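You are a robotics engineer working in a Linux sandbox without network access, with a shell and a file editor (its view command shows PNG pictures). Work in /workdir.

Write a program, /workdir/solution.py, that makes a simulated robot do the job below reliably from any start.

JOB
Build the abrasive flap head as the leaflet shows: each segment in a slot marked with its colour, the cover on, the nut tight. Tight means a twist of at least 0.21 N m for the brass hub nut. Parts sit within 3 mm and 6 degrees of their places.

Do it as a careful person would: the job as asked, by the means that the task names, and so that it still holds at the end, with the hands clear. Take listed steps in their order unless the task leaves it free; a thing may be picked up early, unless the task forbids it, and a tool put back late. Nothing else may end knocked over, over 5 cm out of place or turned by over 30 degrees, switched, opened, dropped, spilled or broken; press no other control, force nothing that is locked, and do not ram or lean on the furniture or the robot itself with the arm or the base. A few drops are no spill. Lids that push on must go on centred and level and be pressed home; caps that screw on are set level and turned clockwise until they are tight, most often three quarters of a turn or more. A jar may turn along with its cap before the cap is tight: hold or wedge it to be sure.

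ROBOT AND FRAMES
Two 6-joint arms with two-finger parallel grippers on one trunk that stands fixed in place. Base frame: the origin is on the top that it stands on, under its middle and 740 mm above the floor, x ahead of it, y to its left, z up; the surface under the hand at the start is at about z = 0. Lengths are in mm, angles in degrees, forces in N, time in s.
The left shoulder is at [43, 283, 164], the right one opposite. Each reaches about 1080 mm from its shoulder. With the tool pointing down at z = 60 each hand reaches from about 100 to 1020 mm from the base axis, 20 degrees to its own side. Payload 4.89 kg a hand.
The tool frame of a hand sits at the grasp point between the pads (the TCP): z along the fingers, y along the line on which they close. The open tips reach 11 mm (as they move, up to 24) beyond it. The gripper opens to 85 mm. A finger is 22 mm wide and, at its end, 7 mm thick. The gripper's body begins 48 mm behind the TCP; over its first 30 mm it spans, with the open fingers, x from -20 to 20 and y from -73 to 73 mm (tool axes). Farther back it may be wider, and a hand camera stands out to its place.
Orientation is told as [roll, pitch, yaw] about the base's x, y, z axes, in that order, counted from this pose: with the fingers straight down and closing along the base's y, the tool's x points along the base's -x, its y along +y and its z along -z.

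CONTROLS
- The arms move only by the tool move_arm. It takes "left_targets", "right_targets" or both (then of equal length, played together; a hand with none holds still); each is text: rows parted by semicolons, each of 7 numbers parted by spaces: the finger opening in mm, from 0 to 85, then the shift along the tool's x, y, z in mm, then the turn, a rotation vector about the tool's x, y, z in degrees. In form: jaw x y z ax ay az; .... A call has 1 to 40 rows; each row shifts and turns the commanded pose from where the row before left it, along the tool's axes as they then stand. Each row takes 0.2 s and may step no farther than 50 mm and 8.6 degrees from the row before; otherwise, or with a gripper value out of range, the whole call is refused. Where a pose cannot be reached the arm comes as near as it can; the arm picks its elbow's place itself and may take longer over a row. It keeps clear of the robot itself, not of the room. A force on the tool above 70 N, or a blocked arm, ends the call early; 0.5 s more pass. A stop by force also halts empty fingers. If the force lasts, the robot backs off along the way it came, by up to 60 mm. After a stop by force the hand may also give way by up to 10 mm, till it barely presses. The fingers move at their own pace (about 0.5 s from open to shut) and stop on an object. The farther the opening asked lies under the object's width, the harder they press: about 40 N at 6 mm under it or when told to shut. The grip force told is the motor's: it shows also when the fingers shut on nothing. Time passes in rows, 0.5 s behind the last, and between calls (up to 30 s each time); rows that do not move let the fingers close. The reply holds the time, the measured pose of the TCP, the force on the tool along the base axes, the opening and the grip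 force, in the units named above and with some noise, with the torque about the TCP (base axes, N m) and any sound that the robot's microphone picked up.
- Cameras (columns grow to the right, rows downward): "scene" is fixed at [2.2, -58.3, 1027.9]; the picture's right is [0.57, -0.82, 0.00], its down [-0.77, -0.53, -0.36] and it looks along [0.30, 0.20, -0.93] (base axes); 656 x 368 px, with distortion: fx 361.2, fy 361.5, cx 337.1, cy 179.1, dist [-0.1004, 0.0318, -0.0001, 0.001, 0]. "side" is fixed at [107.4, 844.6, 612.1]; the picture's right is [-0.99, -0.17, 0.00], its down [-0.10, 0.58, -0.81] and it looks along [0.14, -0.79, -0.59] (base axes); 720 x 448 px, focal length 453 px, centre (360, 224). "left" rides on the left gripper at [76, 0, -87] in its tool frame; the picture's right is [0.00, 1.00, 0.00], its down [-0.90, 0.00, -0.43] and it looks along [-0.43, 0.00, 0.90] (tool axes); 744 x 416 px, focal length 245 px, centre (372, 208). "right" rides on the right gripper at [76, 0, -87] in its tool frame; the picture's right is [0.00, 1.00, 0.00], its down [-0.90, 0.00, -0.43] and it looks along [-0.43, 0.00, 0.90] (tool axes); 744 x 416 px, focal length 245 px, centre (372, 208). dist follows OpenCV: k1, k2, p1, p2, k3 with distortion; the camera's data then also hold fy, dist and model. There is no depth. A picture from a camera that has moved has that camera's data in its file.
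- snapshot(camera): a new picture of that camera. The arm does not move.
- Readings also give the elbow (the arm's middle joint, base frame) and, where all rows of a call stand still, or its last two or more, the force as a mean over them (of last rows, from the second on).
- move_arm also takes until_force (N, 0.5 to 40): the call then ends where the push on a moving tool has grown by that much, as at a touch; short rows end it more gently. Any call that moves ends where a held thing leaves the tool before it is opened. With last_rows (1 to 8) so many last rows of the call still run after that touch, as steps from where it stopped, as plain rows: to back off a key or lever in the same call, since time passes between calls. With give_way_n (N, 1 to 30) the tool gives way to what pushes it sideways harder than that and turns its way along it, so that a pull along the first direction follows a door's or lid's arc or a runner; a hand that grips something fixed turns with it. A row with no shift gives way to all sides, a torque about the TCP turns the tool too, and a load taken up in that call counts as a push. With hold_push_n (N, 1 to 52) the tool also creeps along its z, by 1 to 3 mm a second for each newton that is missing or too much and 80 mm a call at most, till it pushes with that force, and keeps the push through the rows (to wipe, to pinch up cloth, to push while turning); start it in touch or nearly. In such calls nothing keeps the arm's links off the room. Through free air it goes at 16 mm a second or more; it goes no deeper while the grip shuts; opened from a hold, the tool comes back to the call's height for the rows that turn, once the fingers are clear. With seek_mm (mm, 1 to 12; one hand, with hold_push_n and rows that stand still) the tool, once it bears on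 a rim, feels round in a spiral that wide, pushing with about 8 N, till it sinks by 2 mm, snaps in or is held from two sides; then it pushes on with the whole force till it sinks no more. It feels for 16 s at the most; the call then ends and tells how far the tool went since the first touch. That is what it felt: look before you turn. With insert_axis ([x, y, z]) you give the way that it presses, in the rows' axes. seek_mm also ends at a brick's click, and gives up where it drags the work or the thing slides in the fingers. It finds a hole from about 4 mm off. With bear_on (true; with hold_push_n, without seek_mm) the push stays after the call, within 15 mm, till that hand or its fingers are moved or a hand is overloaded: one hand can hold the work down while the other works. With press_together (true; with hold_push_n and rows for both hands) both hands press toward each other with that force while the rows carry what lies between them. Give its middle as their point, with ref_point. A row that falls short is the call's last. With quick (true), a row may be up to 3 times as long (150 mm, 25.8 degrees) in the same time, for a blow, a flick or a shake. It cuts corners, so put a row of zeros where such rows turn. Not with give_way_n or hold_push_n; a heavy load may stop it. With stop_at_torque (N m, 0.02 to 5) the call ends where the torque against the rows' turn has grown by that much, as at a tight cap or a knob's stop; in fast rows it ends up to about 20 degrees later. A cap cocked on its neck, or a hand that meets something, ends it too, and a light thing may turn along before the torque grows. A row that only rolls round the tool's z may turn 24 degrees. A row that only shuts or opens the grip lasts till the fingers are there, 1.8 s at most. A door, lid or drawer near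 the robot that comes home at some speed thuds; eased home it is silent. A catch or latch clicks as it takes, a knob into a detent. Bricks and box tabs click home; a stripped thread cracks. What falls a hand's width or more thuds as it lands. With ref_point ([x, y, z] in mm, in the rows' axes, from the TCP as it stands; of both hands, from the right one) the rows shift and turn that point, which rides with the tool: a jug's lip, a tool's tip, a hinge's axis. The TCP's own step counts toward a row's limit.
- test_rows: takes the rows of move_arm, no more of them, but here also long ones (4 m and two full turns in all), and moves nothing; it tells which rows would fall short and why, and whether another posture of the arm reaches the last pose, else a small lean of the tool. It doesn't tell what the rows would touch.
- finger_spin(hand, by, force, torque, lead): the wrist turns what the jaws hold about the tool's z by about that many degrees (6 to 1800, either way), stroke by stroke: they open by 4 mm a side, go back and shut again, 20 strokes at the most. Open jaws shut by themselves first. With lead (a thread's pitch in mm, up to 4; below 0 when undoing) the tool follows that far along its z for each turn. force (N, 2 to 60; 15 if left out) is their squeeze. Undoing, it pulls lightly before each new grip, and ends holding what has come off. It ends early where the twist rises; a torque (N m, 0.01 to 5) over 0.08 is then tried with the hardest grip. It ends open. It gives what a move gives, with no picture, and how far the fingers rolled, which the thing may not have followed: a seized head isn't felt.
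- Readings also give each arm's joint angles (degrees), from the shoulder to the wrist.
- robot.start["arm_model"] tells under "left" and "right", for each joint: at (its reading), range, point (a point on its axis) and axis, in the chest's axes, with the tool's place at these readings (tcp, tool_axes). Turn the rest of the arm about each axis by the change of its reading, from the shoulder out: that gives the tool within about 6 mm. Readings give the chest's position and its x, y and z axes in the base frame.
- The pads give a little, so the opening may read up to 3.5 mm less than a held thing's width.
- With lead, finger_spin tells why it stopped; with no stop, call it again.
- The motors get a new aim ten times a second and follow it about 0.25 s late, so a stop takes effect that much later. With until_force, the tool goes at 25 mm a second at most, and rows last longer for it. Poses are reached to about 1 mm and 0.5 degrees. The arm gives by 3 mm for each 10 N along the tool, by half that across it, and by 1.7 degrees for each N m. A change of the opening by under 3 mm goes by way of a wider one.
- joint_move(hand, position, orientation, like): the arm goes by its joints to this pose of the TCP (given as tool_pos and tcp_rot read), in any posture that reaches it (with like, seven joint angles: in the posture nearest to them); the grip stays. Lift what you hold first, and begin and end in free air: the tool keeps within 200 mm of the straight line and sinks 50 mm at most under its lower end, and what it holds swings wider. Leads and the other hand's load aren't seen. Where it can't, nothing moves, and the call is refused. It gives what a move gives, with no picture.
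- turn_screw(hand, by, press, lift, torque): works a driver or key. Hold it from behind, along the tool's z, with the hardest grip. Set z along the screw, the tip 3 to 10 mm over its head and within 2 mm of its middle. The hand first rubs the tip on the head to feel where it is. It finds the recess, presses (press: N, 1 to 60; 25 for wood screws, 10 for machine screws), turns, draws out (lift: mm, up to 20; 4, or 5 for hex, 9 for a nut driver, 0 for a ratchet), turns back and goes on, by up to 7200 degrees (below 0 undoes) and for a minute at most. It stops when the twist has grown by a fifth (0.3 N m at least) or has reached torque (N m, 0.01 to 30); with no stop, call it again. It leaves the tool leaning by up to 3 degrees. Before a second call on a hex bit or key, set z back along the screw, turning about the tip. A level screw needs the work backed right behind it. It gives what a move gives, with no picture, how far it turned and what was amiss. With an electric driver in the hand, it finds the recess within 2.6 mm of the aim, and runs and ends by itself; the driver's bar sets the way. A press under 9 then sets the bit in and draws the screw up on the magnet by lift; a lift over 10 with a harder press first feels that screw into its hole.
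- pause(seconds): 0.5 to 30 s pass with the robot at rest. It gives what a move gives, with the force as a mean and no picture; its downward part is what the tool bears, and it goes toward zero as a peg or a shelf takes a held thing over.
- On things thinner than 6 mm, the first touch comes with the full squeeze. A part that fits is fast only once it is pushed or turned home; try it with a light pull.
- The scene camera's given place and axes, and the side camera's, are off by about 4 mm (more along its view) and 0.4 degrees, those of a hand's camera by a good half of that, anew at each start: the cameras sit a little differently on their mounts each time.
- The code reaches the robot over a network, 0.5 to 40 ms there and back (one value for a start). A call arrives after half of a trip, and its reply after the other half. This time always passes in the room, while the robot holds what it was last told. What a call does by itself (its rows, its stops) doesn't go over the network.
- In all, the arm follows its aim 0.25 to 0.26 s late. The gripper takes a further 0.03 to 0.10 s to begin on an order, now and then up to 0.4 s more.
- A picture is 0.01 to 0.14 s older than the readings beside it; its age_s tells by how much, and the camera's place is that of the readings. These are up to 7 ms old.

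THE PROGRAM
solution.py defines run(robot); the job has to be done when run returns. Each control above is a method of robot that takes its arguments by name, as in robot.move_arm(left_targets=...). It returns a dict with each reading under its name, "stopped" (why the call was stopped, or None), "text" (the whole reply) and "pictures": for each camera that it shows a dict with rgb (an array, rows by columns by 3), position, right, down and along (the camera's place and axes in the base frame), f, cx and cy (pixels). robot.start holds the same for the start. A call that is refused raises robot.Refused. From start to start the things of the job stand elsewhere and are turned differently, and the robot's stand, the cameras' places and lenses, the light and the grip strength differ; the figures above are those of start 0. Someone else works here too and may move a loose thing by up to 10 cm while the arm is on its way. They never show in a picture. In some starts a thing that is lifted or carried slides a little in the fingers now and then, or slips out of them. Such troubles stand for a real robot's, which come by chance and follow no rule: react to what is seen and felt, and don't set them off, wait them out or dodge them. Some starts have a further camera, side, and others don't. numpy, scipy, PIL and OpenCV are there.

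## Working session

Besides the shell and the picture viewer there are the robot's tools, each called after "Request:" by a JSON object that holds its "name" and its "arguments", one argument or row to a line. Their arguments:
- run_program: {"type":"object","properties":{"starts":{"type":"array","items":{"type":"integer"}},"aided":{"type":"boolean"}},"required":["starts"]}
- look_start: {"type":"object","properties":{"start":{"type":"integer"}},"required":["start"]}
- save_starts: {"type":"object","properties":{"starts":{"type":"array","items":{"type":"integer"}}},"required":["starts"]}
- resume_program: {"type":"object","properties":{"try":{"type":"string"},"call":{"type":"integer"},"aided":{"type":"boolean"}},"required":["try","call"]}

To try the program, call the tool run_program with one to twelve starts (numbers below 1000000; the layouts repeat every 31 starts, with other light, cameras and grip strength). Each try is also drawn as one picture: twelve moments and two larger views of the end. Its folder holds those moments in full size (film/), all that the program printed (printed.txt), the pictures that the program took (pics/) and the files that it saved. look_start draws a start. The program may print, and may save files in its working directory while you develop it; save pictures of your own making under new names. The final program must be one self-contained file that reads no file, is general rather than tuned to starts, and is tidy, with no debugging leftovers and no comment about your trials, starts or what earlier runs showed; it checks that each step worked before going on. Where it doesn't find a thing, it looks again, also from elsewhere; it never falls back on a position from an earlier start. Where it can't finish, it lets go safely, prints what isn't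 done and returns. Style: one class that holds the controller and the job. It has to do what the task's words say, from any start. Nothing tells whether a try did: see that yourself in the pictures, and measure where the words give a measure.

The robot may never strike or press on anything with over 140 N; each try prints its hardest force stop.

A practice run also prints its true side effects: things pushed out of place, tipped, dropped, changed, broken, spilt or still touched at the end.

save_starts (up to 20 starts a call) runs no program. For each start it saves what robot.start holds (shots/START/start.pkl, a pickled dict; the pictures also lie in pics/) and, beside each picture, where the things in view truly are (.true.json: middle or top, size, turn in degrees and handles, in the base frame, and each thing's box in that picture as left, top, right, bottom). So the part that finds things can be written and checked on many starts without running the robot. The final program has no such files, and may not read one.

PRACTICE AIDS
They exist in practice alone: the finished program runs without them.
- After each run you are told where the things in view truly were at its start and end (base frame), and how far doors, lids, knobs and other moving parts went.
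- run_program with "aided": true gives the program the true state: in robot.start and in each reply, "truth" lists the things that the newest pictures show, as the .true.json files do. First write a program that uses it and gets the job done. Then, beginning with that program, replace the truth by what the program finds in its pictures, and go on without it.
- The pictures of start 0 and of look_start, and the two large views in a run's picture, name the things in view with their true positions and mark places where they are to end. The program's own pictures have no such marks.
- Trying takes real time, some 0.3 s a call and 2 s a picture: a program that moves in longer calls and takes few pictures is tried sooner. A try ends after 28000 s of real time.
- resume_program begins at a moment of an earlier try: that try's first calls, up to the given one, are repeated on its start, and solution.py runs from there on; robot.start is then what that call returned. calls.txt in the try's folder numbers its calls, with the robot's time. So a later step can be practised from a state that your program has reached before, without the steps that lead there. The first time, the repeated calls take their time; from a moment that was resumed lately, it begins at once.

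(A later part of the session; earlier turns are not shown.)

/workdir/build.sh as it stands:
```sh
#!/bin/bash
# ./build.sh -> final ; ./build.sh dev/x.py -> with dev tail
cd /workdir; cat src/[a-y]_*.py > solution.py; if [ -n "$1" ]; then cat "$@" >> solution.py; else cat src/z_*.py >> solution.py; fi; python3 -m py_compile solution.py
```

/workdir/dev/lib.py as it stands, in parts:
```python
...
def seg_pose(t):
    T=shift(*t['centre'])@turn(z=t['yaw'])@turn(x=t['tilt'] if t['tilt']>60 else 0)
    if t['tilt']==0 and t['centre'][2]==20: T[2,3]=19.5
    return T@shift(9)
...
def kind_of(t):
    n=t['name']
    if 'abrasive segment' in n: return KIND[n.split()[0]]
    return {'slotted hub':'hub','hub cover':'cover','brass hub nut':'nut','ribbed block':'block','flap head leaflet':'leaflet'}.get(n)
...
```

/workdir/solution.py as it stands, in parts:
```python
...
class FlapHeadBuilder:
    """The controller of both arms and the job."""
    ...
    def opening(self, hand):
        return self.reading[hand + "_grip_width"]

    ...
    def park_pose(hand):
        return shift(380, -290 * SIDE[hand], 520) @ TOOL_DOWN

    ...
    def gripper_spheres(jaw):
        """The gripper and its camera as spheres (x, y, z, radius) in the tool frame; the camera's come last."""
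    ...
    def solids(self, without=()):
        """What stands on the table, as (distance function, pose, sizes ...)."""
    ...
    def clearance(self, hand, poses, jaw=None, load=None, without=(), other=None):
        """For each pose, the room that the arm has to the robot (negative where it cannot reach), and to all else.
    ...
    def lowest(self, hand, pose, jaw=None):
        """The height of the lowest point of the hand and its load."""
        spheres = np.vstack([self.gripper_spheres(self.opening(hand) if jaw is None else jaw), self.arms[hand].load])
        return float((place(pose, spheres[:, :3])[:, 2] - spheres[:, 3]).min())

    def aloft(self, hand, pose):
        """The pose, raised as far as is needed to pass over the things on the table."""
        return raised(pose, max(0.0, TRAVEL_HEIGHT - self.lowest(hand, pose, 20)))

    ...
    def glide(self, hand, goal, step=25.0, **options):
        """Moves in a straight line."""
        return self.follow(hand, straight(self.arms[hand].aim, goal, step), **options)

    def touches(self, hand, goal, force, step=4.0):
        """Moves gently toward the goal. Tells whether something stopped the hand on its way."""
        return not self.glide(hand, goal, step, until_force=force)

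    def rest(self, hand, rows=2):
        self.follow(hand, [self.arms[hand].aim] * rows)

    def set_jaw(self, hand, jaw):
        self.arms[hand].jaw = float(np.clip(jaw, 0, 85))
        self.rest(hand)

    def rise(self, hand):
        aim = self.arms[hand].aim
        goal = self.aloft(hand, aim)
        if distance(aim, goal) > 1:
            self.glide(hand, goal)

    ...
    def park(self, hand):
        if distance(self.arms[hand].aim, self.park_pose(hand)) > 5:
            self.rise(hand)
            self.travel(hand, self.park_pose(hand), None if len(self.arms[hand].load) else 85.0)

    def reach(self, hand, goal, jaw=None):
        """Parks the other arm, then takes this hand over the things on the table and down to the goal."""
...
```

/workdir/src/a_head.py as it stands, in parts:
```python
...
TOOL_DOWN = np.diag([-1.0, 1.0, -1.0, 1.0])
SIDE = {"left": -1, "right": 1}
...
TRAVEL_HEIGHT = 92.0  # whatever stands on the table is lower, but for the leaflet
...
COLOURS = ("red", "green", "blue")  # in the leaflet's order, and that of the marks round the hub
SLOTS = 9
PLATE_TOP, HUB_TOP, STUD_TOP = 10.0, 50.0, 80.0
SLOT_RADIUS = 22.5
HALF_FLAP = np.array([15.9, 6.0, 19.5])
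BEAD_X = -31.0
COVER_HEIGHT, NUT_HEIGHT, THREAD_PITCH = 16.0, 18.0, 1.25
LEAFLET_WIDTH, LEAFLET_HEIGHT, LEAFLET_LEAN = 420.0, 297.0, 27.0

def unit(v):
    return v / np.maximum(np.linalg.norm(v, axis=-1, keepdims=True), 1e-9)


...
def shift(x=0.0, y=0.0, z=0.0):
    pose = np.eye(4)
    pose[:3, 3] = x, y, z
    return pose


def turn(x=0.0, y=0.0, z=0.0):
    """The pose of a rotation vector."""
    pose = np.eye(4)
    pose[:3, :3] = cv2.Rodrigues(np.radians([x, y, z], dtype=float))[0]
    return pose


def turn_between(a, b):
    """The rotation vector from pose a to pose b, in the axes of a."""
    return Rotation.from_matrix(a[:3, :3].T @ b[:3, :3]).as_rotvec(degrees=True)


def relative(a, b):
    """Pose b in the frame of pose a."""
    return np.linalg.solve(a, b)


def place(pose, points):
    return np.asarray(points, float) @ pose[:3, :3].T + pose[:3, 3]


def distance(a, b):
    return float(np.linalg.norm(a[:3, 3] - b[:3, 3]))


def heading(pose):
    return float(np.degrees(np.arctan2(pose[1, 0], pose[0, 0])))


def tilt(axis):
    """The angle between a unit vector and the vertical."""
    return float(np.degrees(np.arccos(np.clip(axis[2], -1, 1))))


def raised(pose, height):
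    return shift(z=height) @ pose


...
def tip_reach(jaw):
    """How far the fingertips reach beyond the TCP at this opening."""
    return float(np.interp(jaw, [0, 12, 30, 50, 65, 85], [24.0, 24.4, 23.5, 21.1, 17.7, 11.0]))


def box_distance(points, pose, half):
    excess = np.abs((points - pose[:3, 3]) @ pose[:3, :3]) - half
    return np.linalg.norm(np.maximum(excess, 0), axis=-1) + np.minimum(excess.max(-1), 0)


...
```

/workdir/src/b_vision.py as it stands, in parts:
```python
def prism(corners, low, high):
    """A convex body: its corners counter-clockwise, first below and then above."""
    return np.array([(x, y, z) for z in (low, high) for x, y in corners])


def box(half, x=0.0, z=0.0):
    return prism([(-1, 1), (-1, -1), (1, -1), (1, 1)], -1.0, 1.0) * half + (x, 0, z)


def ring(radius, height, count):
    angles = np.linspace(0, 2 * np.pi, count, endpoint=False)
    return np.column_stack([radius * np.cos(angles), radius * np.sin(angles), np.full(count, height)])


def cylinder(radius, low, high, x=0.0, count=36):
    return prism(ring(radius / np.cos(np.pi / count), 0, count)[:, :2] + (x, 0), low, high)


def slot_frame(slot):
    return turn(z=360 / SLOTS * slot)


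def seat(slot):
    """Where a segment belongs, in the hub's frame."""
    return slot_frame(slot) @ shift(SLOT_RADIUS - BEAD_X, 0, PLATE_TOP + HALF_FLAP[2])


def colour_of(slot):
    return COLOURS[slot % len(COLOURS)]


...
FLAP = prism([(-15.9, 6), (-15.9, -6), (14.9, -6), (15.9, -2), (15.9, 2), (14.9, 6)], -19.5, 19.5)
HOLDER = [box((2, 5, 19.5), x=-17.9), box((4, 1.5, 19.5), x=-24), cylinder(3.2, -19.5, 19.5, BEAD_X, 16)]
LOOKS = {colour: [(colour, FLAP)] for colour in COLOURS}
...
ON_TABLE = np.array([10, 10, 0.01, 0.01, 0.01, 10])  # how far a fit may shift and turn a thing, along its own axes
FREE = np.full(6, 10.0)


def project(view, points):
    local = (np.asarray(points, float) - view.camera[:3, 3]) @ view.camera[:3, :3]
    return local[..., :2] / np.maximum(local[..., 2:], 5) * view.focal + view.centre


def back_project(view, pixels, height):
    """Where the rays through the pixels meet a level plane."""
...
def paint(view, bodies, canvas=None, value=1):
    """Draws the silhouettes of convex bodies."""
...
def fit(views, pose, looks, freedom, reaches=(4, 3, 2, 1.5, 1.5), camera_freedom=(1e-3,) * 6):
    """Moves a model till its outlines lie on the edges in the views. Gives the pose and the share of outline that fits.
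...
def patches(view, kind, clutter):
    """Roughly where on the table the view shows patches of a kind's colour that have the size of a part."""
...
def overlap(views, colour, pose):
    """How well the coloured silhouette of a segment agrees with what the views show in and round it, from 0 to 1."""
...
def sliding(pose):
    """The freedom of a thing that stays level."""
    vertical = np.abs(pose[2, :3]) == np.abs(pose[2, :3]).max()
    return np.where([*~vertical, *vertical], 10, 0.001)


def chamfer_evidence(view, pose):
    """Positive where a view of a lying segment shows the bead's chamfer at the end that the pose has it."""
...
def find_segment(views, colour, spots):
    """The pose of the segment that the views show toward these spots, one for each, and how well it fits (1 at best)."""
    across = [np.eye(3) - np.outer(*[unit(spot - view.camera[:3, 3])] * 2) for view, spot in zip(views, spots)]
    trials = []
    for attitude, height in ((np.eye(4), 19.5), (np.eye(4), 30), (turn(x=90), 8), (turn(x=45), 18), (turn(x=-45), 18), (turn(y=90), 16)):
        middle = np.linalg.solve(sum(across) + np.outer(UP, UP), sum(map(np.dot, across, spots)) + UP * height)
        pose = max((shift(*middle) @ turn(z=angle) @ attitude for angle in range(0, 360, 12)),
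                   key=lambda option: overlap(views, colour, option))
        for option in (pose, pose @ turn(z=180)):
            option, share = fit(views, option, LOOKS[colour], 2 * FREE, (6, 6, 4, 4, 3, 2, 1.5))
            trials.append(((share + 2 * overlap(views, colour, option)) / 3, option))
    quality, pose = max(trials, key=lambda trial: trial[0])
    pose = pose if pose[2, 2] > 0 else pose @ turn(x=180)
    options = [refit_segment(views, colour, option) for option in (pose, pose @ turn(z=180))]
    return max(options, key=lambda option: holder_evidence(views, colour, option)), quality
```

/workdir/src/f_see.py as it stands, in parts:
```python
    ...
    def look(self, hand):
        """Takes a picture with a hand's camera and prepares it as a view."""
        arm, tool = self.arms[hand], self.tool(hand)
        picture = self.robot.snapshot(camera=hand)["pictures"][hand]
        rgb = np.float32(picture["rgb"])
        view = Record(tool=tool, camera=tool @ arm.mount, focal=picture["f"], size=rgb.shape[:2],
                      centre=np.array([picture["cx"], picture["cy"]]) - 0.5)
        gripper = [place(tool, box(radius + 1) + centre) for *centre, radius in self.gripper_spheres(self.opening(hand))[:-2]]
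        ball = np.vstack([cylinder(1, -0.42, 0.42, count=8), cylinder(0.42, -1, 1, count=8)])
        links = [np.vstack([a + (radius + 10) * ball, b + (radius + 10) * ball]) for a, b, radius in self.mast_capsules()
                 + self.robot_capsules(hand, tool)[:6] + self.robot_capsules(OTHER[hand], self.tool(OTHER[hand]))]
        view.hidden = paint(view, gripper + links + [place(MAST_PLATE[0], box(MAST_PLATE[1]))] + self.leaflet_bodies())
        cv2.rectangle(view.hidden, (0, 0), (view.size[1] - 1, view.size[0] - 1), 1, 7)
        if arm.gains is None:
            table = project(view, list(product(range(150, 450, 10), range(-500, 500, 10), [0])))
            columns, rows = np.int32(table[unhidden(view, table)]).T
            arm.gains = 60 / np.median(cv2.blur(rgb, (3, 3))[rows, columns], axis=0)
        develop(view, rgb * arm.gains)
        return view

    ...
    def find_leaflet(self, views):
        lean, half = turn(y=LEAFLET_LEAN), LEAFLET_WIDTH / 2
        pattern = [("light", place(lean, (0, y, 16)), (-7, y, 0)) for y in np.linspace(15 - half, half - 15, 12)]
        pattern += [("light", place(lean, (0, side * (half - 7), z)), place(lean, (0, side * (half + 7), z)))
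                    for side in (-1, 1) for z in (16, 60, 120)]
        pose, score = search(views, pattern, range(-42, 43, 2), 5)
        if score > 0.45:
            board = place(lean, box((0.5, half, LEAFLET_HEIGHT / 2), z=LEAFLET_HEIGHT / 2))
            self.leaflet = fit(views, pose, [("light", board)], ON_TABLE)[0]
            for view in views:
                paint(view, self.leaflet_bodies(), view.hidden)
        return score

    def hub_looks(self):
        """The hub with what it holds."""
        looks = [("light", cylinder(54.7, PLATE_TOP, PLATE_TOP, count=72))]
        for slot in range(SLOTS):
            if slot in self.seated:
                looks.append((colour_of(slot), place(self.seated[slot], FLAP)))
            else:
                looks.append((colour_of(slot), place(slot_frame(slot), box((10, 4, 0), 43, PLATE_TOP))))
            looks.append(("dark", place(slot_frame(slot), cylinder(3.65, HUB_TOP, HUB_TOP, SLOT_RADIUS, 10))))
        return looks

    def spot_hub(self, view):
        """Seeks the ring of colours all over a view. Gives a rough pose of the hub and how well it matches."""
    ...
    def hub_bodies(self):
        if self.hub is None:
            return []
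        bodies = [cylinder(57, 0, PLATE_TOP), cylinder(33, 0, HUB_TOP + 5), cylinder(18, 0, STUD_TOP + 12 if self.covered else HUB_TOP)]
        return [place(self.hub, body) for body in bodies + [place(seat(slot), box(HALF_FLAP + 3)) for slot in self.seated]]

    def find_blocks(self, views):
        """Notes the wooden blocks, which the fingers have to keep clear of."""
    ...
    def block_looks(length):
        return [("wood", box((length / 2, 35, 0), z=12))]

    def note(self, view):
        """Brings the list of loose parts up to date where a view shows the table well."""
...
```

```bash
cd /workdir && cat > src/g_find.py <<'EOF'
    # ------------------------------------------------------------------ going to look

    def survey(self):
        """Looks the table over from high up, from further places each time."""
        for hand in SIDE:
            self.park(hand)
        views = [self.look(hand) for hand in SIDE]
        if self.leaflet is None:
            self.find_leaflet(views)
        further = [[], [(300, 540)], [(330, 40)], [(400, 400), (240, 200)]][self.searches % 4]
        for hand, (x, y) in product(SIDE, further + [(200, 110)]):
            if self.reach(hand, shift(x, -y * SIDE[hand], 380) @ turn(y=20) @ TOOL_DOWN):
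                views.append(self.look(hand))
        if self.leaflet is None:
            self.find_leaflet(views)
        pose, score = max(map(self.spot_hub, views), key=lambda found: found[1])
        if score > 0.65 and (self.hub is None or distance(pose, self.hub) > 12):
            self.hub = pose
        self.find_blocks(views)
        self.loose = []
        for view in views:
            self.note(view)
        self.searches += 1

    def track_hub(self, view):
        """Measures the hub in a close view, wherever in the view it is now. Tells whether that worked."""
        pose, share = fit([view], self.hub, self.hub_looks(), ON_TABLE)
        if share < 0.6:
            anew = fit([view], self.spot_hub(view)[0], self.hub_looks(), ON_TABLE, WIDE)
            if anew[1] > share + 0.05:
                pose, share = anew
        self.debug("hub", round(share, 2), relative(self.hub, pose)[:2, 3], heading(relative(self.hub, pose)))
        if share > 0.35:
            self.hub = shift(*pose[:2, 3]) @ turn(z=heading(pose))
        return share > 0.35

    def calibrate(self, hand):
        """Finds how the camera sits on a hand, from views of the hub with the hand turned different ways."""
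        views, hub = [], None
        for number, yaw in enumerate((-70, 5, 80, 155)):
            options = [shift(*self.hub[:2, 3], 125 + 30 * (number % 2) + higher) @ turn(z=yaw * SIDE[hand]) @ shift(x, y) @ TOOL_DOWN
                       for higher in (0, 90) for x in (30, 0, -30) for y in np.array([25, -25, 80, -80]) * (-1) ** number]
            free = np.flatnonzero(np.min(self.clearance(hand, options, 85), axis=0) > 8)
            if len(free) and self.reach(hand, options[free[0]], 85.0):
                view = self.look(hand)
                pose, score = self.spot_hub(view)
                if score > 0.6:
                    views = views + [view] if hub is None or distance(pose, hub) < 12 else [view]
                    self.hub = hub = pose
        if len(views) < 3:
            return False
        pose, share = fit(views, hub, self.hub_looks(), ON_TABLE, WIDE + (1.5,), camera_freedom=(3, 3, 3, 0.4, 0.4, 0.4))
        agreed = all(distance(pose, fit([view], pose, self.hub_looks(), ON_TABLE, WIDE)[0]) < 0.7 for view in views)
        self.debug("calibrate", hand, len(views), share, agreed)
        if share > 0.6 and agreed:
            self.hub, self.arms[hand].mount = pose, relative(views[0].tool, views[0].camera)
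        return share > 0.6 and agreed

    def effort(self, hand, pose, room):
        """What speaks against using a hand in a pose with so much room round it."""
        again = sum(distance(pose, other) < 25 and np.linalg.norm(turn_between(pose, other)) < 25 for other in self.failed)
        idle = distance(self.arms[hand].aim, self.park_pose(hand)) < 5
        return 40 / (room + 2) + 30 * again + 2 * idle + np.linalg.norm(pose[:3, 3] - self.arms[hand].base) / 100

    def views_of(self, spot, thing, hands=tuple(SIDE)):
        """Two close views of a spot, taken side by side; none if no hand gets there."""
        leans = list(product(range(0, 360, 30), (0, 18, -18, 36)))
        options = []
        for hand, height in product(hands, (100, 170, 260)):
            pairs, rooms = [], []
            for side in (-1, 1):
                offset = shift(20, side * (35 + height / 4), height) @ TOOL_DOWN
                sight_line = np.linspace(self.arms[hand].mount[:3, 3], np.linalg.inv(offset)[:3, 3], 12)[2:-1]
                pairs.append([shift(*spot) @ turn(z=yaw) @ turn(y=lean) @ offset for yaw, lean in leans])
                rooms += self.clearance(hand, pairs[-1], 85, np.insert(sight_line, 3, 4, axis=1), (thing, *self.seated))
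            for pair, room, (yaw, lean) in zip(zip(*pairs), np.min(rooms, axis=0), leans):
                if room > 4:
                    swing = np.linalg.norm(turn_between(self.arms[hand].aim, pair[0]))
                    options.append((self.effort(hand, pair[0], room / 3) + height / 12 + abs(lean) / 9 + swing / 90, hand, pair))
        for _, hand, pair in sorted(options, key=lambda option: option[0])[:3]:
            self.failed.append(pair[0])
            views = [self.look(hand) for pose in pair if self.reach(hand, pose, 85.0)]
            if len(views) == 2:
                return views
        return []

    def measure(self, part, views):
        """Finds the exact pose of a part in two views. Tells whether that worked."""
        if part.kind in COLOURS:
            spots = [min(patches(view, part.kind, paint(view, self.hub_bodies())), default=part.pose[:3, 3],
                         key=lambda spot: np.linalg.norm(spot - part.pose[:3, 3])) for view in views]
            pose, quality = find_segment(views, part.kind, spots)
        else:
            trials = [fit(views, shift(*part.pose[:2, 3], height), LOOKS[part.kind], FREE, WIDE) for height in (0, 10, 20)]
            pose, quality = max(trials, key=lambda trial: trial[1])
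            if pose[2, 3] < 2:
                pose, quality = fit(views, shift(*pose[:2, 3]), LOOKS[part.kind], ON_TABLE)
            quality += 0.15
        part.measured = quality > 0.78 and np.hypot(*(pose - part.pose)[:2, 3]) < 35
        self.debug("measure", part.kind, round(quality, 2), part.measured, pose[:3, 3], round(heading(pose)), round(tilt(pose[:3, 2])))
        if part.measured:
            part.pose = pose
        return part.measured

    def locate(self, kind):
        """Seeks a loose part of this kind, and measures it and what is near it. None if this look finds none."""
        if not any(part.kind == kind for part in self.loose):
            self.survey()

        def remoteness(part):
            return (min(distance(part.pose, arm.aim) for arm in self.arms.values())
                    + 300 * sum(np.hypot(*(part.pose - pose)[:2, 3]) < 110 for pose in self.failed))

        guess = min((part for part in self.loose if part.kind == kind), key=remoteness, default=None)
        views = self.views_of((*guess.pose[:2, 3], 18), guess) if guess else []
        for view in views:
            self.note(view)
        near = sorted(self.loose, key=lambda part: distance(part.pose, guess.pose)) if views else []
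        near = [part for part in near if distance(part.pose, guess.pose) < 110 and self.measure(part, views)]
        for block in self.blocks if near else ():
            if box_distance(guess.pose[:3, 3], block.pose, (block.length / 2, 35, 20)) < 90:
                block.pose = fit(views, block.pose, self.block_looks(block.length), ON_TABLE / 5, WIDE)[0]
        return next((part for part in near if part.kind == kind), None)

    def read_way_up(self, part):
        """Looks closely at the bead of a lying segment and turns its pose to match. Tells whether that is now known."""
        above = part.pose @ turn(x=-90 * np.sign(part.pose[2, 1])) @ shift(BEAD_X)
        evidence = 0.0
        for facing, lean, eye in ((0, -25, (-20, 80)), (180, -10, (-8, 108)), (0, -10, (-19, 108)), (0, -35, (-30, 68)),
                                  (180, -20, (-28, 88)), (0, 0, (-5, 125)), (180, 0, (0, 125))):
            for hand in sorted(SIDE, key=lambda hand: distance(self.arms[hand].aim, part.pose)):
                pose = above @ turn(z=facing) @ shift(eye[0] - facing / 12, 0, eye[1]) @ turn(y=lean) @ TOOL_DOWN
                pose = pose @ shift(*-self.arms[hand].mount[:3, 3])
                room = np.min(self.clearance(hand, [raised(pose, height) for height in (0, 30, 60, 90)], 85))
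                if room > 3 and self.lowest(hand, pose, 85) > 3 and self.reach(hand, pose, 85.0):
                    view = self.look(hand)
                    seen, share = fit([view], part.pose, LOOKS[part.kind], (2, 1, 2, 1, 2, 1), WIDE)
                    evidence += chamfer_evidence(view, seen) * (share > 0.7)
                    self.debug("chamfer", facing, lean, share, evidence)
                    break
            if abs(evidence) > 2.2:
                break
        if evidence < 0:
            part.pose = part.pose @ turn(x=180)
        return abs(evidence) > 1.0

    def inspect_hub(self, hands=tuple(SIDE)):
        """Measures the hub and the segments in it; looks all over if it is gone. Gives the close views."""
        for _ in range(4):
            views = self.views_of((*self.hub[:2, 3], 55), "hub", hands)
            if views and self.track_hub(views[0]):
                before = self.hub
                if self.track_hub(views[1]) and distance(before, self.hub) < 1.5:
                    self.hub = fit(views, self.hub, self.hub_looks(), ON_TABLE)[0]
                    self.failed.pop()
                    self.read_slots(views)
                    return views
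            else:
                self.survey()
        raise RuntimeError("the hub cannot be seen")

    def read_slots(self, views):
        for slot in range(SLOTS):
            colour = colour_of(slot)
            pose = max((self.hub @ raised(seat(slot), height) for height in range(0, 36, 5)),
                       key=lambda option: overlap(views, colour, option))
            pose, share = fit(views, pose, [(colour, FLAP_TOP)], (2, 3, 5, 0.5, 0.5, 5), WIDE)
            self.debug("slot", slot, round(share, 2), round(overlap(views, colour, pose), 2), relative(self.hub @ seat(slot), pose)[:3, 3], turn_between(self.hub @ seat(slot), pose))
            self.seated.pop(slot, None)
            if share > 0.4 and overlap(views, colour, pose) > 0.4:
                self.seated[slot] = relative(self.hub, pose)

EOF
cat > src/h_hold.py <<'EOF'
    # ------------------------------------------------------------------ taking and putting

    @staticmethod
    def grasps(part, by_faces):
        """The ways to take a part. by_faces allows only those by which a segment can be put into a slot."""
        if part.kind in COLOURS:
            ways, floor, lifts = [(shift(), 12.4), (shift(-9.2) @ turn(z=90), 50.0), (turn(x=90), 39.0)], 1.5, (0, 7)
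            ways = ways[:1] if by_faces else ways
        else:
            middle, width, floor = ROUND_GRIPS[part.kind]
            ways, lifts = [(turn(z=yaw) @ shift(z=middle), width) for yaw in range(0, 180, 15)], (0,)
            floor += part.pose[2, 3]
        for (frame, width), lean, facing, lift in product(ways, range(0, 360, 15), (0, 180), lifts):
            pose = part.pose @ frame @ turn(y=lean) @ shift(z=tip_reach(width) - 8) @ turn(z=facing) @ TOOL_DOWN
            slant = tilt(-pose[:3, 2])
            if slant < 62:
                upward = unit(pose[2, :3] * (1, 0, 1))
                tips = place(pose, box((11, width / 2 + 12, 0), z=tip_reach(width)))
                lift = max(lift, (floor - tips[:, 2].min()) / (pose[2, :3] @ upward))
                if lift < np.abs(upward) @ (11, 0, 8) - 0.5:
                    cost = (slant / 15) ** 2 + lift / 3 + facing / 30 * (part.kind in COLOURS and by_faces)
                    yield Record(pose=pose @ shift(*lift * upward), width=width, cost=cost)

    def best_target(self, hand, grip, width, targets):
        """The easiest of the targets (cost, pose, name) for a part with this pose in the hand, as (cost, pose, name)."""
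        tools = [(pose @ np.linalg.inv(grip), cost, pose, name) for cost, pose, name in targets]
        tools = [entry for entry in tools if tilt(-entry[0][:3, 2]) < 62]
        if not tools:
            return None
        poses = [raised(tool, height) for tool, *_ in tools for height in (0, 45, 90)]
        rooms = np.min(self.clearance(hand, poses, width + 8, NO_LOAD), axis=0).reshape(-1, 3).min(1)
        return min(((cost + self.effort(hand, tool, room) + (tilt(-tool[:3, 2]) / 15) ** 2, pose, name)
                    for (tool, cost, pose, name), room in zip(tools, rooms) if room > 1), key=lambda option: option[0], default=None)

    def plan(self, part, targets, by_faces=False, slant=62):
        """The best hand and grasp to take a part to one of the targets, or None."""
        grasps = [grasp for grasp in self.grasps(part, by_faces) if tilt(-relative(part.pose, grasp.pose)[:3, 2]) < slant or not by_faces]
        options = []
        for hand, width, spare in product(SIDE, {grasp.width for grasp in grasps}, (18, 8)):
            group = [grasp for grasp in grasps if grasp.width == width]
            poses = [grasp.pose @ shift(z=back / grasp.pose[2, 2]) for grasp in group for back in (0, 12, 25, 45, 70, 95)]
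            rooms = np.min(self.clearance(hand, poses, width + spare, NO_LOAD, (part,)), axis=0).reshape(len(group), -1).min(1)
            options += [Record(hand=hand, pose=grasp.pose, width=width, jaw=width + spare,
                               cost=grasp.cost + self.effort(hand, grasp.pose, room) + 40 / spare)
                        for grasp, room in zip(group, rooms) if room > 0.5]
        best, least = None, np.inf
        for option in sorted(options, key=lambda option: option.cost):
            if option.cost + min(cost for cost, *_ in targets) + 3 > least:
                break
            target = self.best_target(option.hand, relative(option.pose, part.pose), option.width, targets)
            if target and option.cost + target[0] < least:
                best, least = option, option.cost + target[0]
        return best

    def free_places(self, kind, way_up_known=True, without=()):
        """Targets on the open table for a part: upright where that is possible, else lying."""
        spots = np.array(list(product(range(220, 440, 15), range(-400, 401, 15), [10])), float)
        room = np.min([function(spots, *shape) for function, *shape in self.solids(without)], axis=0)
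        costs = 400 / np.clip(room - 30, 1, 80) + np.linalg.norm(spots - (340, 0, 0), axis=1) / 100
        attitudes = [(0, shift())]
        if kind in COLOURS:
            attitudes = [(60, shift(z=HALF_FLAP[1]) @ turn(x=roll)) for roll in (-90, 90)] + [(0, shift(z=HALF_FLAP[2]))] * way_up_known
        targets = []
        for _ in range(3):
            spot = spots[costs.argmin()]
            targets += [(costs.min() + cost, shift(*spot[:2]) @ turn(z=yaw) @ attitude, None)
                        for cost, attitude in attitudes for yaw in range(0, 360, 30)]
            costs[np.linalg.norm(spots - spot, axis=1) < 120] = np.inf
        return targets

    def hub_places(self, kind):
        """The targets for a part on the hub."""
        if kind in COLOURS:
            return [(0, self.hub @ seat(slot), slot) for slot in self.empty_slots(kind)]
        height = HUB_TOP if kind == "cover" else NUT_SEAT
        return [(0, self.hub @ turn(z=yaw) @ shift(z=height), yaw) for yaw in range(0, 360, 15)]

    def empty_slots(self, colour):
        return [slot for slot in range(SLOTS) if colour_of(slot) == colour and slot not in self.seated]

    def holds(self, hand, width):
        return width - 4.5 < self.opening(hand) < width + 2

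    def let_go(self, hand, spare=9.0):
        self.set_jaw(hand, self.opening(hand) + spare)
        self.arms[hand].load = NO_LOAD

    def pick(self, part, grasp):
        """Takes a part and lifts it. Gives what the hand holds and how, or None if it has not got it."""
        hand, grip = grasp.hand, relative(grasp.pose, part.pose)
        back = max(45.0, (TRAVEL_HEIGHT - self.lowest(hand, grasp.pose, 20)) / -grasp.pose[2, 2])
        self.failed.append(grasp.pose)
        self.debug("pick", hand, part.kind, grasp.width, grasp.jaw, grasp.cost, grasp.pose[:3, 3], "slant", tilt(-grasp.pose[:3, 2]), grip[:3, 0])
        if not self.reach(hand, grasp.pose @ shift(z=-back), grasp.jaw) or self.touches(hand, grasp.pose @ shift(z=-42), 4):
            return None
        self.rest(hand, 1)
        view = self.look(hand)
        pose, share = fit([view], part.pose, LOOKS[part.kind], sliding(part.pose) / 8, WIDE)
        self.debug("pre", share, relative(part.pose, pose)[:3, 3])
        if share < 0.5 or distance(pose, part.pose) > 4:
            return None
        goal = pose @ np.linalg.inv(grip) if part.kind in COLOURS else shift(*(pose - part.pose)[:3, 3]) @ grasp.pose
        self.glide(hand, goal @ shift(z=-36))
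        if self.touches(hand, goal, 4):
            stopped_early = distance(self.tool(hand), goal) > 3
            self.debug("touched", relative(goal, self.tool(hand))[:3, 3])
            self.glide(hand, self.arms[hand].aim @ shift(z=-45 if stopped_early else -1.5))
            if stopped_early:
                return None
        self.set_jaw(hand, grasp.width - 10)
        self.debug("closed", self.opening(hand), self.reading[hand + "_gripper_force"], self.reading[hand + "_ft_force"], relative(goal, self.tool(hand))[:3, 3])
        if not self.holds(hand, grasp.width):
            self.set_jaw(hand, grasp.jaw)
            self.glide(hand, goal @ shift(z=-45))
            return None
        grip = shift(*relative(self.tool(hand), goal)[:3, 3] * (1, 0, 1)) @ turn(y=turn_between(self.tool(hand), goal)[1]) @ grip
        held = Record(hand=hand, kind=part.kind, width=grasp.width, grip=grip, seen=grip)
        held.seen = self.see_grip(held, self.look(hand))[0]
        spheres = LOAD_SPHERES[part.kind]
        self.arms[hand].load = np.column_stack([place(grip, spheres[:, :3]), spheres[:, 3]])
        self.loose = [other for other in self.loose if other is not part]
        self.glide(hand, raised(self.arms[hand].aim, 15), 5)
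        self.glide(hand, self.arms[hand].aim @ shift(z=15 - back), 15)
        return held

    def see_grip(self, held, view):
        """The pose of the held part in the tool's frame as a view shows it, and how well that fits."""
        half = self.opening(held.hand) / 2
        fingers = [place(view.tool @ shift(y=side * (half + 11)), box((12, 12, 45), z=-20)) for side in (-1, 1)]
        close = Record(**{**vars(view), "hidden": paint(view, fingers)})
        pose, share = fit([close], view.tool @ held.seen, LOOKS[held.kind], FREE / 2, WIDE)
        self.debug("grip", round(share, 2), relative(view.tool, pose)[:3, 3] - held.grip[:3, 3], turn_between(held.grip, relative(view.tool, pose)), tag=("grip", dict(vars(held))))
        return relative(view.tool, pose), share

    def still_holds(self, held):
        if not self.holds(held.hand, held.width) and self.opening(held.hand) < self.arms[held.hand].jaw + 2:
            self.debug("lost")
            self.arms[held.hand].load = NO_LOAD
        return len(self.arms[held.hand].load) > 0

    def put_down(self, held, way_up_known=True):
        """Sets the held part on the open table."""
        hand = held.hand
        for _ in range(3):
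            target = self.best_target(hand, held.grip, held.width, self.free_places(held.kind, way_up_known))
            if target is None or not self.still_holds(held):
                break
            goal = target[1] @ np.linalg.inv(held.grip)
            self.failed.append(goal)
            self.debug("put down", target[0], target[1][:3, 3], tilt(target[1][:3, 2]))
            if self.reach(hand, raised(goal, 30)) and self.still_holds(held):
                self.touches(hand, raised(goal, -6), 3, 2)
                self.debug("down", self.tool(hand)[2, 3] - goal[2, 3])
                self.let_go(hand, 14)
                self.rise(hand)
                self.loose.append(Record(kind=held.kind, pose=target[1], measured=False, sight=1))
                return
        if self.still_holds(held):
            raise RuntimeError("there is no room to set a part down")

    def bring_over_hub(self, held):
        """Takes the held part over its place on the hub. Gives that place, as measured from there, or None."""
        hand = held.hand
        for _ in range(4):
            target = self.best_target(hand, held.grip, held.width, self.hub_places(held.kind))
            if target is None:
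                return None
            before, place_on_hub = self.hub, relative(self.hub, target[1])
            hover = raised(self.aloft(hand, target[1] @ np.linalg.inv(held.grip)), 8)
            if held.kind not in COLOURS:
                hover = hover @ shift(-55, 0, -15)
            for height in (0, 200):
                if not self.reach(hand, raised(hover, height)) or not self.still_holds(held):
                    return None
                view = self.look(hand)
                if self.track_hub(view):
                    break
            else:
                return None
            if height == 0 and distance(before, self.hub) < 5 and abs(heading(relative(before, self.hub))) < 5:
                self.see_grip(held, view)
                return self.hub @ place_on_hub
        return None

    def lower(self, held, place_on_hub, depth):
        """Lowers the held part into a fit that is so deep. Gives the height that it stays above its place."""
        hand, goal = held.hand, place_on_hub @ np.linalg.inv(held.grip)
        self.glide(hand, self.aloft(hand, goal))
        if self.touches(hand, raised(goal, depth + 3), 4):
            return np.inf
        error = (self.tool(hand) - goal)[:2, 3]
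        if np.hypot(*error) > 0.7:
            goal = shift(*-error) @ goal
            self.glide(hand, raised(goal, depth + 3))
        self.debug("entry", error, (self.tool(hand) - place_on_hub @ np.linalg.inv(held.grip))[:2, 3])
        for x, y in ((0, 0), (1.2, 0), (-1.2, 0), (0, 1.2), (0, -1.2), (2.4, 0), (-2.4, 0)):
            aim = shift(*place(turn(z=heading(goal)), (x, y, 0))) @ goal
            if x or y:
                self.glide(hand, raised(self.arms[hand].aim, 3))
                self.glide(hand, raised(aim, depth + 3))
            self.touches(hand, raised(aim, depth - 6), 5, 1.5) or self.touches(hand, raised(aim, -4), 8, 3)
            left = self.tool(hand)[2, 3] - goal[2, 3]
            self.debug("lower", x, y, left, self.reading[hand + "_ft_force"], self.reading[hand + "_wrist_torque"])
            if left < depth - 3:
                break
        return left

EOF
cat > src/i_job.py <<'EOF'
    # ------------------------------------------------------------------ the job

    def fetch(self, kind):
        """Takes a part so that it can go on the hub. If it lies badly, sets it right instead and gives None."""
        part = self.locate(kind)
        if part is None:
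            return None
        standing = tilt(part.pose[:3, 2]) < 50
        grasp = standing and self.plan(part, self.hub_places(kind), True, 5 if kind == "nut" else 35)
        if grasp:
            return self.pick(part, grasp)
        known = standing or kind not in COLOURS or self.read_way_up(part)
        grasp = self.plan(part, self.free_places(kind, known, (part,)))
        held = grasp and self.pick(part, grasp)
        if held:
            self.put_down(held, known)
        return None

    def fit_part(self, kind):
        """One go at putting a segment or the cover on the hub."""
        held = self.fetch(kind)
        if not held:
            return
        place_on_hub = self.bring_over_hub(held)
        depth = STUD_TOP - HUB_TOP if kind == "cover" else HUB_TOP - PLATE_TOP
        if place_on_hub is None or self.lower(held, place_on_hub, depth) > depth - 8:
            self.put_down(held)
            return
        self.let_go(held.hand)
        views = self.inspect_hub()
        if kind == "cover":
            pose, share = fit(views, raised(self.hub, HUB_TOP), LOOKS[kind], FREE)
            self.debug("cover", share, relative(self.hub, pose)[:3, 3], tilt(pose[:3, 2]))
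            self.covered = True

    def build(self):
        for hand in SIDE:
            self.glide(hand, raised(self.arms[hand].aim, max(0, 400 - self.arms[hand].aim[2, 3])), 40)
        for _ in range(4):
            self.survey()
            if self.hub is not None:
                for hand, arm in self.arms.items():
                    arm.calibrated = arm.calibrated or self.calibrate(hand)
                if all(arm.calibrated for arm in self.arms.values()):
                    break
        for colour in COLOURS:
            goes = 0
            while self.empty_slots(colour) and goes < 6:
                before = len(self.seated)
                self.fit_part(colour)
                goes += 1
                if len(self.seated) > before:
                    goes, self.failed, self.searches = 0, [], 0
        for _ in range(4):
            if not self.covered:
                self.fit_part("cover")
        held = self.fetch("nut") or self.fetch("nut")
        if held:
            self.lower(held, self.bring_over_hub(held), STUD_TOP - NUT_SEAT)
            self.let_go(held.hand)
            self.inspect_hub()

EOF
python3 - <<'EOF'
s=open('/workdir/src/b_vision.py').read()
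s=s.replace("FREE = np.full(6, 10.0)\n",'''FREE = np.full(6, 10.0)
WIDE = (6, 6, 4, 4, 3, 2, 1.5)  # how far, in pixels, the rounds of a fit from a rough guess seek their edges

# Gripping: for the round parts the height of the grip, their width there, and how low the fingertips may go.
ROUND_GRIPS = {"cover": (13.0, 25.0, 5.2), "nut": (9.0, 32.0, 2.0)}
NO_LOAD = np.zeros((0, 4))
LOAD_SPHERES = {colour: np.array(list(product((-27, -9, 9), [0], (-12, 0, 12), [9.0]))) for colour in COLOURS}
LOAD_SPHERES.update(cover=np.insert(ring(24, 4, 12), 3, 6, axis=1), nut=np.insert(ring(8, 9, 6), 3, 10, axis=1))
''').replace("HOLDER = [","FLAP_TOP = prism(FLAP[:6, :2], 19.5, 19.5)\nHOLDER = [").replace("2 * FREE, (6, 6, 4, 4, 3, 2, 1.5))","2 * FREE, WIDE)")
open('/workdir/src/b_vision.py','w').write(s)
s=open('/workdir/src/a_head.py').read()
s=s.replace("LEAFLET_WIDTH, L","NUT_SEAT = HUB_TOP + COVER_HEIGHT\nLEAFLET_WIDTH, L")
open('/workdir/src/a_head.py','w').write(s)
s=open('/workdir/src/f_see.py').read()
s=s.replace("""        gripper = [place(tool, box(radius + 1) + centre) for *centre, radius in self.gripper_spheres(self.opening(hand))[:-2]]
""","""        spheres = np.vstack([self.gripper_spheres(self.opening(hand))[:-2], arm.load])
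        gripper = [place(tool, box(radius + 1) + centre) for *centre, radius in spheres]
""").replace("place(self.seated[slot], FLAP)))","place(self.seated[slot], FLAP_TOP)))")
s=s.replace("""            looks.append(("dark", place(slot_frame(slot), cylinder(3.65, HUB_TOP, HUB_TOP, SLOT_RADIUS, 10))))
""","""            if not self.covered:
                looks.append(("dark", place(slot_frame(slot), cylinder(3.65, HUB_TOP, HUB_TOP, SLOT_RADIUS, 10))))
""").replace("        return score\n","")
open('/workdir/src/f_see.py','w').write(s)
EOF
cat > dev/tail.py <<'EOF'
    def debug(self, *a, tag=None):
        def f(x):
            if isinstance(x, (float, np.floating)): return '%.2f' % x
            if isinstance(x, np.ndarray): return str(np.round(x, 2).tolist())
            return str(x)
        print('%.0f' % self.reading['t'], *map(f, a))
        if tag and LOG: LOG[-1].setdefault('tags', []).append(tag)
LOG = []
import pickle, sys, traceback, copy
class Spy:
    def __init__(s, r): s.r = r; s.start = r.start; s.Refused = r.Refused; s.n = 0
    def __getattr__(s, k): return getattr(s.r, k)
    def move_arm(s, **k):
        r = s.r.move_arm(**k); s.n += 1
        x = {a: v for a, v in r.items() if not a.startswith(('left_', 'right_', 'chest', 'stopped')) and a not in ('t', 'text', 'pictures', 'truth') and 'joints allow' not in a}
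        if x or (r['stopped'] and 'as was asked' not in r['stopped'] and 'amount asked' not in r['stopped']): print('   !! call', s.n, r['t'], r['stopped'], x)
        return r
    def snapshot(s, camera):
        r = s.r.snapshot(camera=camera); b = s.b; s.n += 1
        pic = dict(r['pictures'][camera]); pic['png'] = cv2.imencode('.png', pic.pop('rgb'))[1]
        who = [f.name for f in traceback.extract_stack()[:-2] if not f.name.startswith('<')][-2:]
        LOG.append(dict(tag=tuple(who), call=s.n, hand=camera, pic=pic, reading={k: v for k, v in b.reading.items() if k not in ('pictures', 'truth', 'arm_model')}, truth=r.get('truth'),
                        state=copy.deepcopy({k: v for k, v in vars(b).items() if k not in ('robot', 'reading')})))
        print('   pic', len(LOG) - 1, 'call', s.n, camera, *who)
        return r
def run(robot):
    spy = Spy(robot); b = spy.b = FlapHeadBuilder(spy)
    try:
        b.work() if hasattr(b, 'work') else b.build()
    except Exception: traceback.print_exc(file=sys.stdout); print('CRASH')
    finally:
        pickle.dump(dict(start=dict(robot.start), log=LOG), open('log.pkl', 'wb'))
    print(' ' * 2500)
EOF
./build.sh dev/tail.py
cat > dev/t_plan.py <<'EOF'
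exec(open('dev/lib.py').read())
from solution import *
import json
def world(n):
    st=pickle.load(open(f'shots/{n}/start.pkl','rb'));b=FlapHeadBuilder(Record(start=st));T={}
    for f in glob.glob(f'shots/{n}/pics/*.true.json'):
        j=json.load(open(f))
        for t in (j if isinstance(j,list) else j['things']):
            if kind_of(t): T[(t['name'],*t['centre'])]=t
    for t in T.values():
        k=kind_of(t);P=shift(*t['centre'][:2])@turn(z=t['yaw'])
        if k=='leaflet': b.leaflet=P@turn(z=90)@shift(-94)
        elif k=='hub': b.hub=P@turn(z=30)
        elif k=='block': b.blocks.append(Record(pose=P,length=t['size'][0]))
        else: b.loose.append(Record(kind=k,pose=seg_pose(t) if k in COLOURS else P,measured=True,t=t))
    for h in SIDE: b.arms[h].aim=b.park_pose(h)
    return b
if __name__=='__main__':
  for n in [int(a) for a in sys.argv[1:]] or [42 if i==11 else i for i in range(31)]:
    b=world(n);o=[];t0=time.time()
    b.reach=lambda *a:True;b.look=lambda h:h
    for kd in(*COLOURS,'cover','nut'):
        for p in [p for p in b.loose if p.kind==kd]:
            b.failed=[];s=''
            if not b.views_of((*p.pose[:2,3],18),p): s+='NOVIEW '
            g=tilt(p.pose[:3,2])<50 and b.plan(p,b.hub_places(kd),True,5 if kd=='nut' else 35)
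            for k in range(3):
                if g: break
                g=b.plan(p,b.free_places(kd,True,(p,)))
                if not g: s+='NOGRASP ';break
                b.loose=[q for q in b.loose if q is not p]
                t=b.best_target(g.hand,relative(g.pose,p.pose),g.width,b.free_places(kd));s+='move(%s w%d s%d c%.0f)'%(g.hand[0],g.width,tilt(-g.pose[:3,2]),g.cost+t[0]);p.pose=t[1]
                g=tilt(p.pose[:3,2])<50 and b.plan(p,b.hub_places(kd),True,5 if kd=='nut' else 35)
            b.loose=[q for q in b.loose if q is not p]
            if g:
                t=b.best_target(g.hand,relative(g.pose,p.pose),g.width,b.hub_places(kd))
                if kd in COLOURS: b.seated[t[2]]=seat(t[2])
                sl=tilt(-g.pose[:3,2]);fc=kd in COLOURS and relative(g.pose,p.pose)[0,0]>0
                if sl>1 or fc or g.cost+t[0]>36: s+='%s s%.0f %s c%.0f'%(g.hand[0],sl,'back'*int(fc),g.cost+t[0])
            else: s+='FAIL'
            if s: o.append('%s%s: %s'%(kd,[int(x) for x in p.t['centre'][:2]],s))
    print(n,b.hub[:2,3],len(b.blocks),' | '.join(o),'t%.0f'%(time.time()-t0),flush=True)
EOF
python3 dev/t_plan.py
```

```text
0 [165.  49.] 1 green[193, 440]: move(l w50 s45 c49) | green[134, -204]: r s15  c22 | blue[179, 385]: move(r w39 s15 c94)move(r w50 s45 c47) t18
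1 [297. -46.] 2 red[156, 328]: move(l w50 s45 c53) | green[133, 157]: l s15  c29 | green[140, -303]: move(r w12 s29 c35)r s0 back c26 | blue[314, 286]: l s15  c23 | blue[269, -339]: move(l w50 s0 c36) | nut[205, 459]: move(r w32 s15 c35) t19
2 [ 366. -321.] 1 red[61, 87]: move(l w39 s0 c98)move(l w50 s45 c49) | red[140, -259]: r s30  c26 | green[212, -181]: r s15  c22 | blue[214, -462]: move(r w50 s45 c46)r s15  c24 t19
3 [383.   4.] 0 red[208, 398]: l s30  c28 | red[299, 421]: l s15  c25 | blue[167, 83]: move(r w50 s57 c52) | blue[133, -267]: move(r w50 s45 c41) t12
4 [129. -91.] 2 red[142, 188]: l s15  c26 | green[133, -206]: move(r w12 s14 c29) | blue[266, -240]: r s15  c30 t12
5 [257.  48.] 0 red[316, 404]: l s15  c22 | green[166, -281]: l s30 back c45 | blue[328, -299]: r s15  c24 t11
6 [ 299. -153.] 2 red[159, 278]: move(l w50 s29 c33) | blue[316, -312]: move(r w50 s14 c91)move(l w50 s45 c49) | blue[176, -203]: r s15  c23 t24
7 [218. -42.] 0 red[168, -368]: move(r w12 s59 c73) | red[103, 174]: l s15  c27 | cover[64, -131]: r s15  c24 t8
8 [263.  17.] 2 green[167, -307]: move(l w50 s30 c37) | blue[191, 288]: r s15  c33 t16
9 [ 355. -199.] 1 red[210, -189]: r s15  c20 | blue[275, 339]: r s0 back c29 | blue[168, -250]: l s30  c41 t10
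10 [240. -42.] 1 blue[154, 252]: l s30  c33 t10
42 [306. 213.] 0 red[117, 68]: l s15  c21 | blue[240, 376]: r s0 back c33 | blue[87, -219]: r s30  c33 | nut[19, 215]: move(l w32 s29 c34) t14
12 [361. -45.] 1 red[155, -144]: r s15  c22 | green[140, 233]: l s30 back c40 | green[181, -421]: move(l w50 s14 c98)move(l w50 s45 c46) t17
13 [ 360. -140.] 1 green[163, 276]: l s30  c35 | blue[213, -357]: r s30  c27 t10
14 [319. -28.] 0 red[305, 284]: l s15  c23 | green[144, 250]: l s30  c31 | green[168, 178]: l s15  c23 | green[159, -153]: r s15  c24 | blue[160, -306]: r s30  c33 | blue[170, -244]: r s30  c28 t10
15 [ 363. -173.] 2 green[88, 100]: move(l w50 s0 c88)move(l w50 s45 c46) | green[165, -308]: move(l w12 s30 c37)l s0 back c28 t18
16 [330.  67.] 0 red[183, 350]: r s15 back c32 | red[108, -158]: r s30  c35 | green[254, -195]: l s15  c30 | blue[119, 130]: l s15  c24 | cover[301, -300]: r s15  c25 t10
17 [260. -90.] 0 red[180, -164]: r s15  c21 | red[274, -303]: r s15  c20 | red[191, 263]: move(l w50 s45 c47) | blue[147, -283]: l s30 back c40 | cover[349, -364]: r s15  c23 t12
18 [100. 118.] 1 red[321, 437]: l s15  c20 | green[176, 316]: l s30  c32 | green[332, 348]: l s15  c21 | green[156, -182]: r s15 back c32 | blue[355, 56]: l s15  c23 | nut[98, 225]: move(l w32 s30 c37) t14
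19 [240. -74.] 1 green[160, 340]: move(r w50 s30 c41) | green[324, 334]: l s15  c23 t13
20 [135.  -1.] 0 red[390, 73]: l s15  c24 | red[298, 313]: move(l w12 s14 c25)l s30  c38 | green[413, -110]: move(r w50 s0 c24)move(r w50 s0 c23)move(r w50 s0 c23)FAIL | blue[305, -265]: move(r w50 s15 c25)move(r w50 s0 c23)move(r w50 s0 c23)FAIL t27
21 [167.  76.] 0 red[264, 207]: l s15  c22 | red[158, 529]: move(l w39 s29 c98)move(l w50 s45 c45)l s15  c20 | green[87, -216]: r s30  c35 | blue[290, 523]: l s15  c27 t16
22 [322.  14.] 0 red[111, 289]: move(l w50 s45 c42)l s30  c28 | green[195, 481]: move(l w39 s29 c98)move(l w50 s45 c45) | blue[103, 189]: l s15  c22 | blue[217, -292]: l s15  c28 t13
23 [ 369. -104.] 2 green[322, 361]: l s15  c23 | blue[106, 221]: move(l w50 s45 c54) | blue[258, -235]: r s15  c25 | cover[136, -159]: r s15  c24 t9
24 [230.  64.] 2 red[295, -266]: r s15  c23 | red[177, 386]: move(r w50 s14 c35) t14
25 [234. -36.] 0 green[181, -203]: l s15  c25 | blue[330, -374]: r s15  c22 | cover[315, -261]: r s15  c24 t11
26 [163. -89.] 1 red[220, 159]: move(r w50 s37 c63) | red[305, -343]: r s15  c22 | green[138, -272]: move(r w50 s45 c41)r s15  c21 | nut[129, 305]: move(l w32 s45 c45) t17
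27 [ 303. -107.] 0 red[225, 482]: r s15  c30 | red[256, -261]: r s15  c21 | green[197, -285]: l s15  c31 | blue[95, 191]: l s15  c26 | blue[95, -168]: r s15  c25 | blue[98, 35]: r s15  c26 t11
28 [369. -72.] 1 red[262, 99]: move(l w50 s51 c56) | green[298, -321]: r s15  c28 | blue[304, 344]: move(l w50 s45 c45) t21
29 [262.  61.] 0 green[162, 287]: r s30 back c39 | cover[97, -248]: r s30  c30 t5
30 [252. -21.] 1 red[128, -222]: r s30 back c36 | red[165, 350]: move(r w50 s29 c39) | blue[155, 222]: l s30  c31 | blue[278, -249]: r s15  c22 t13
```

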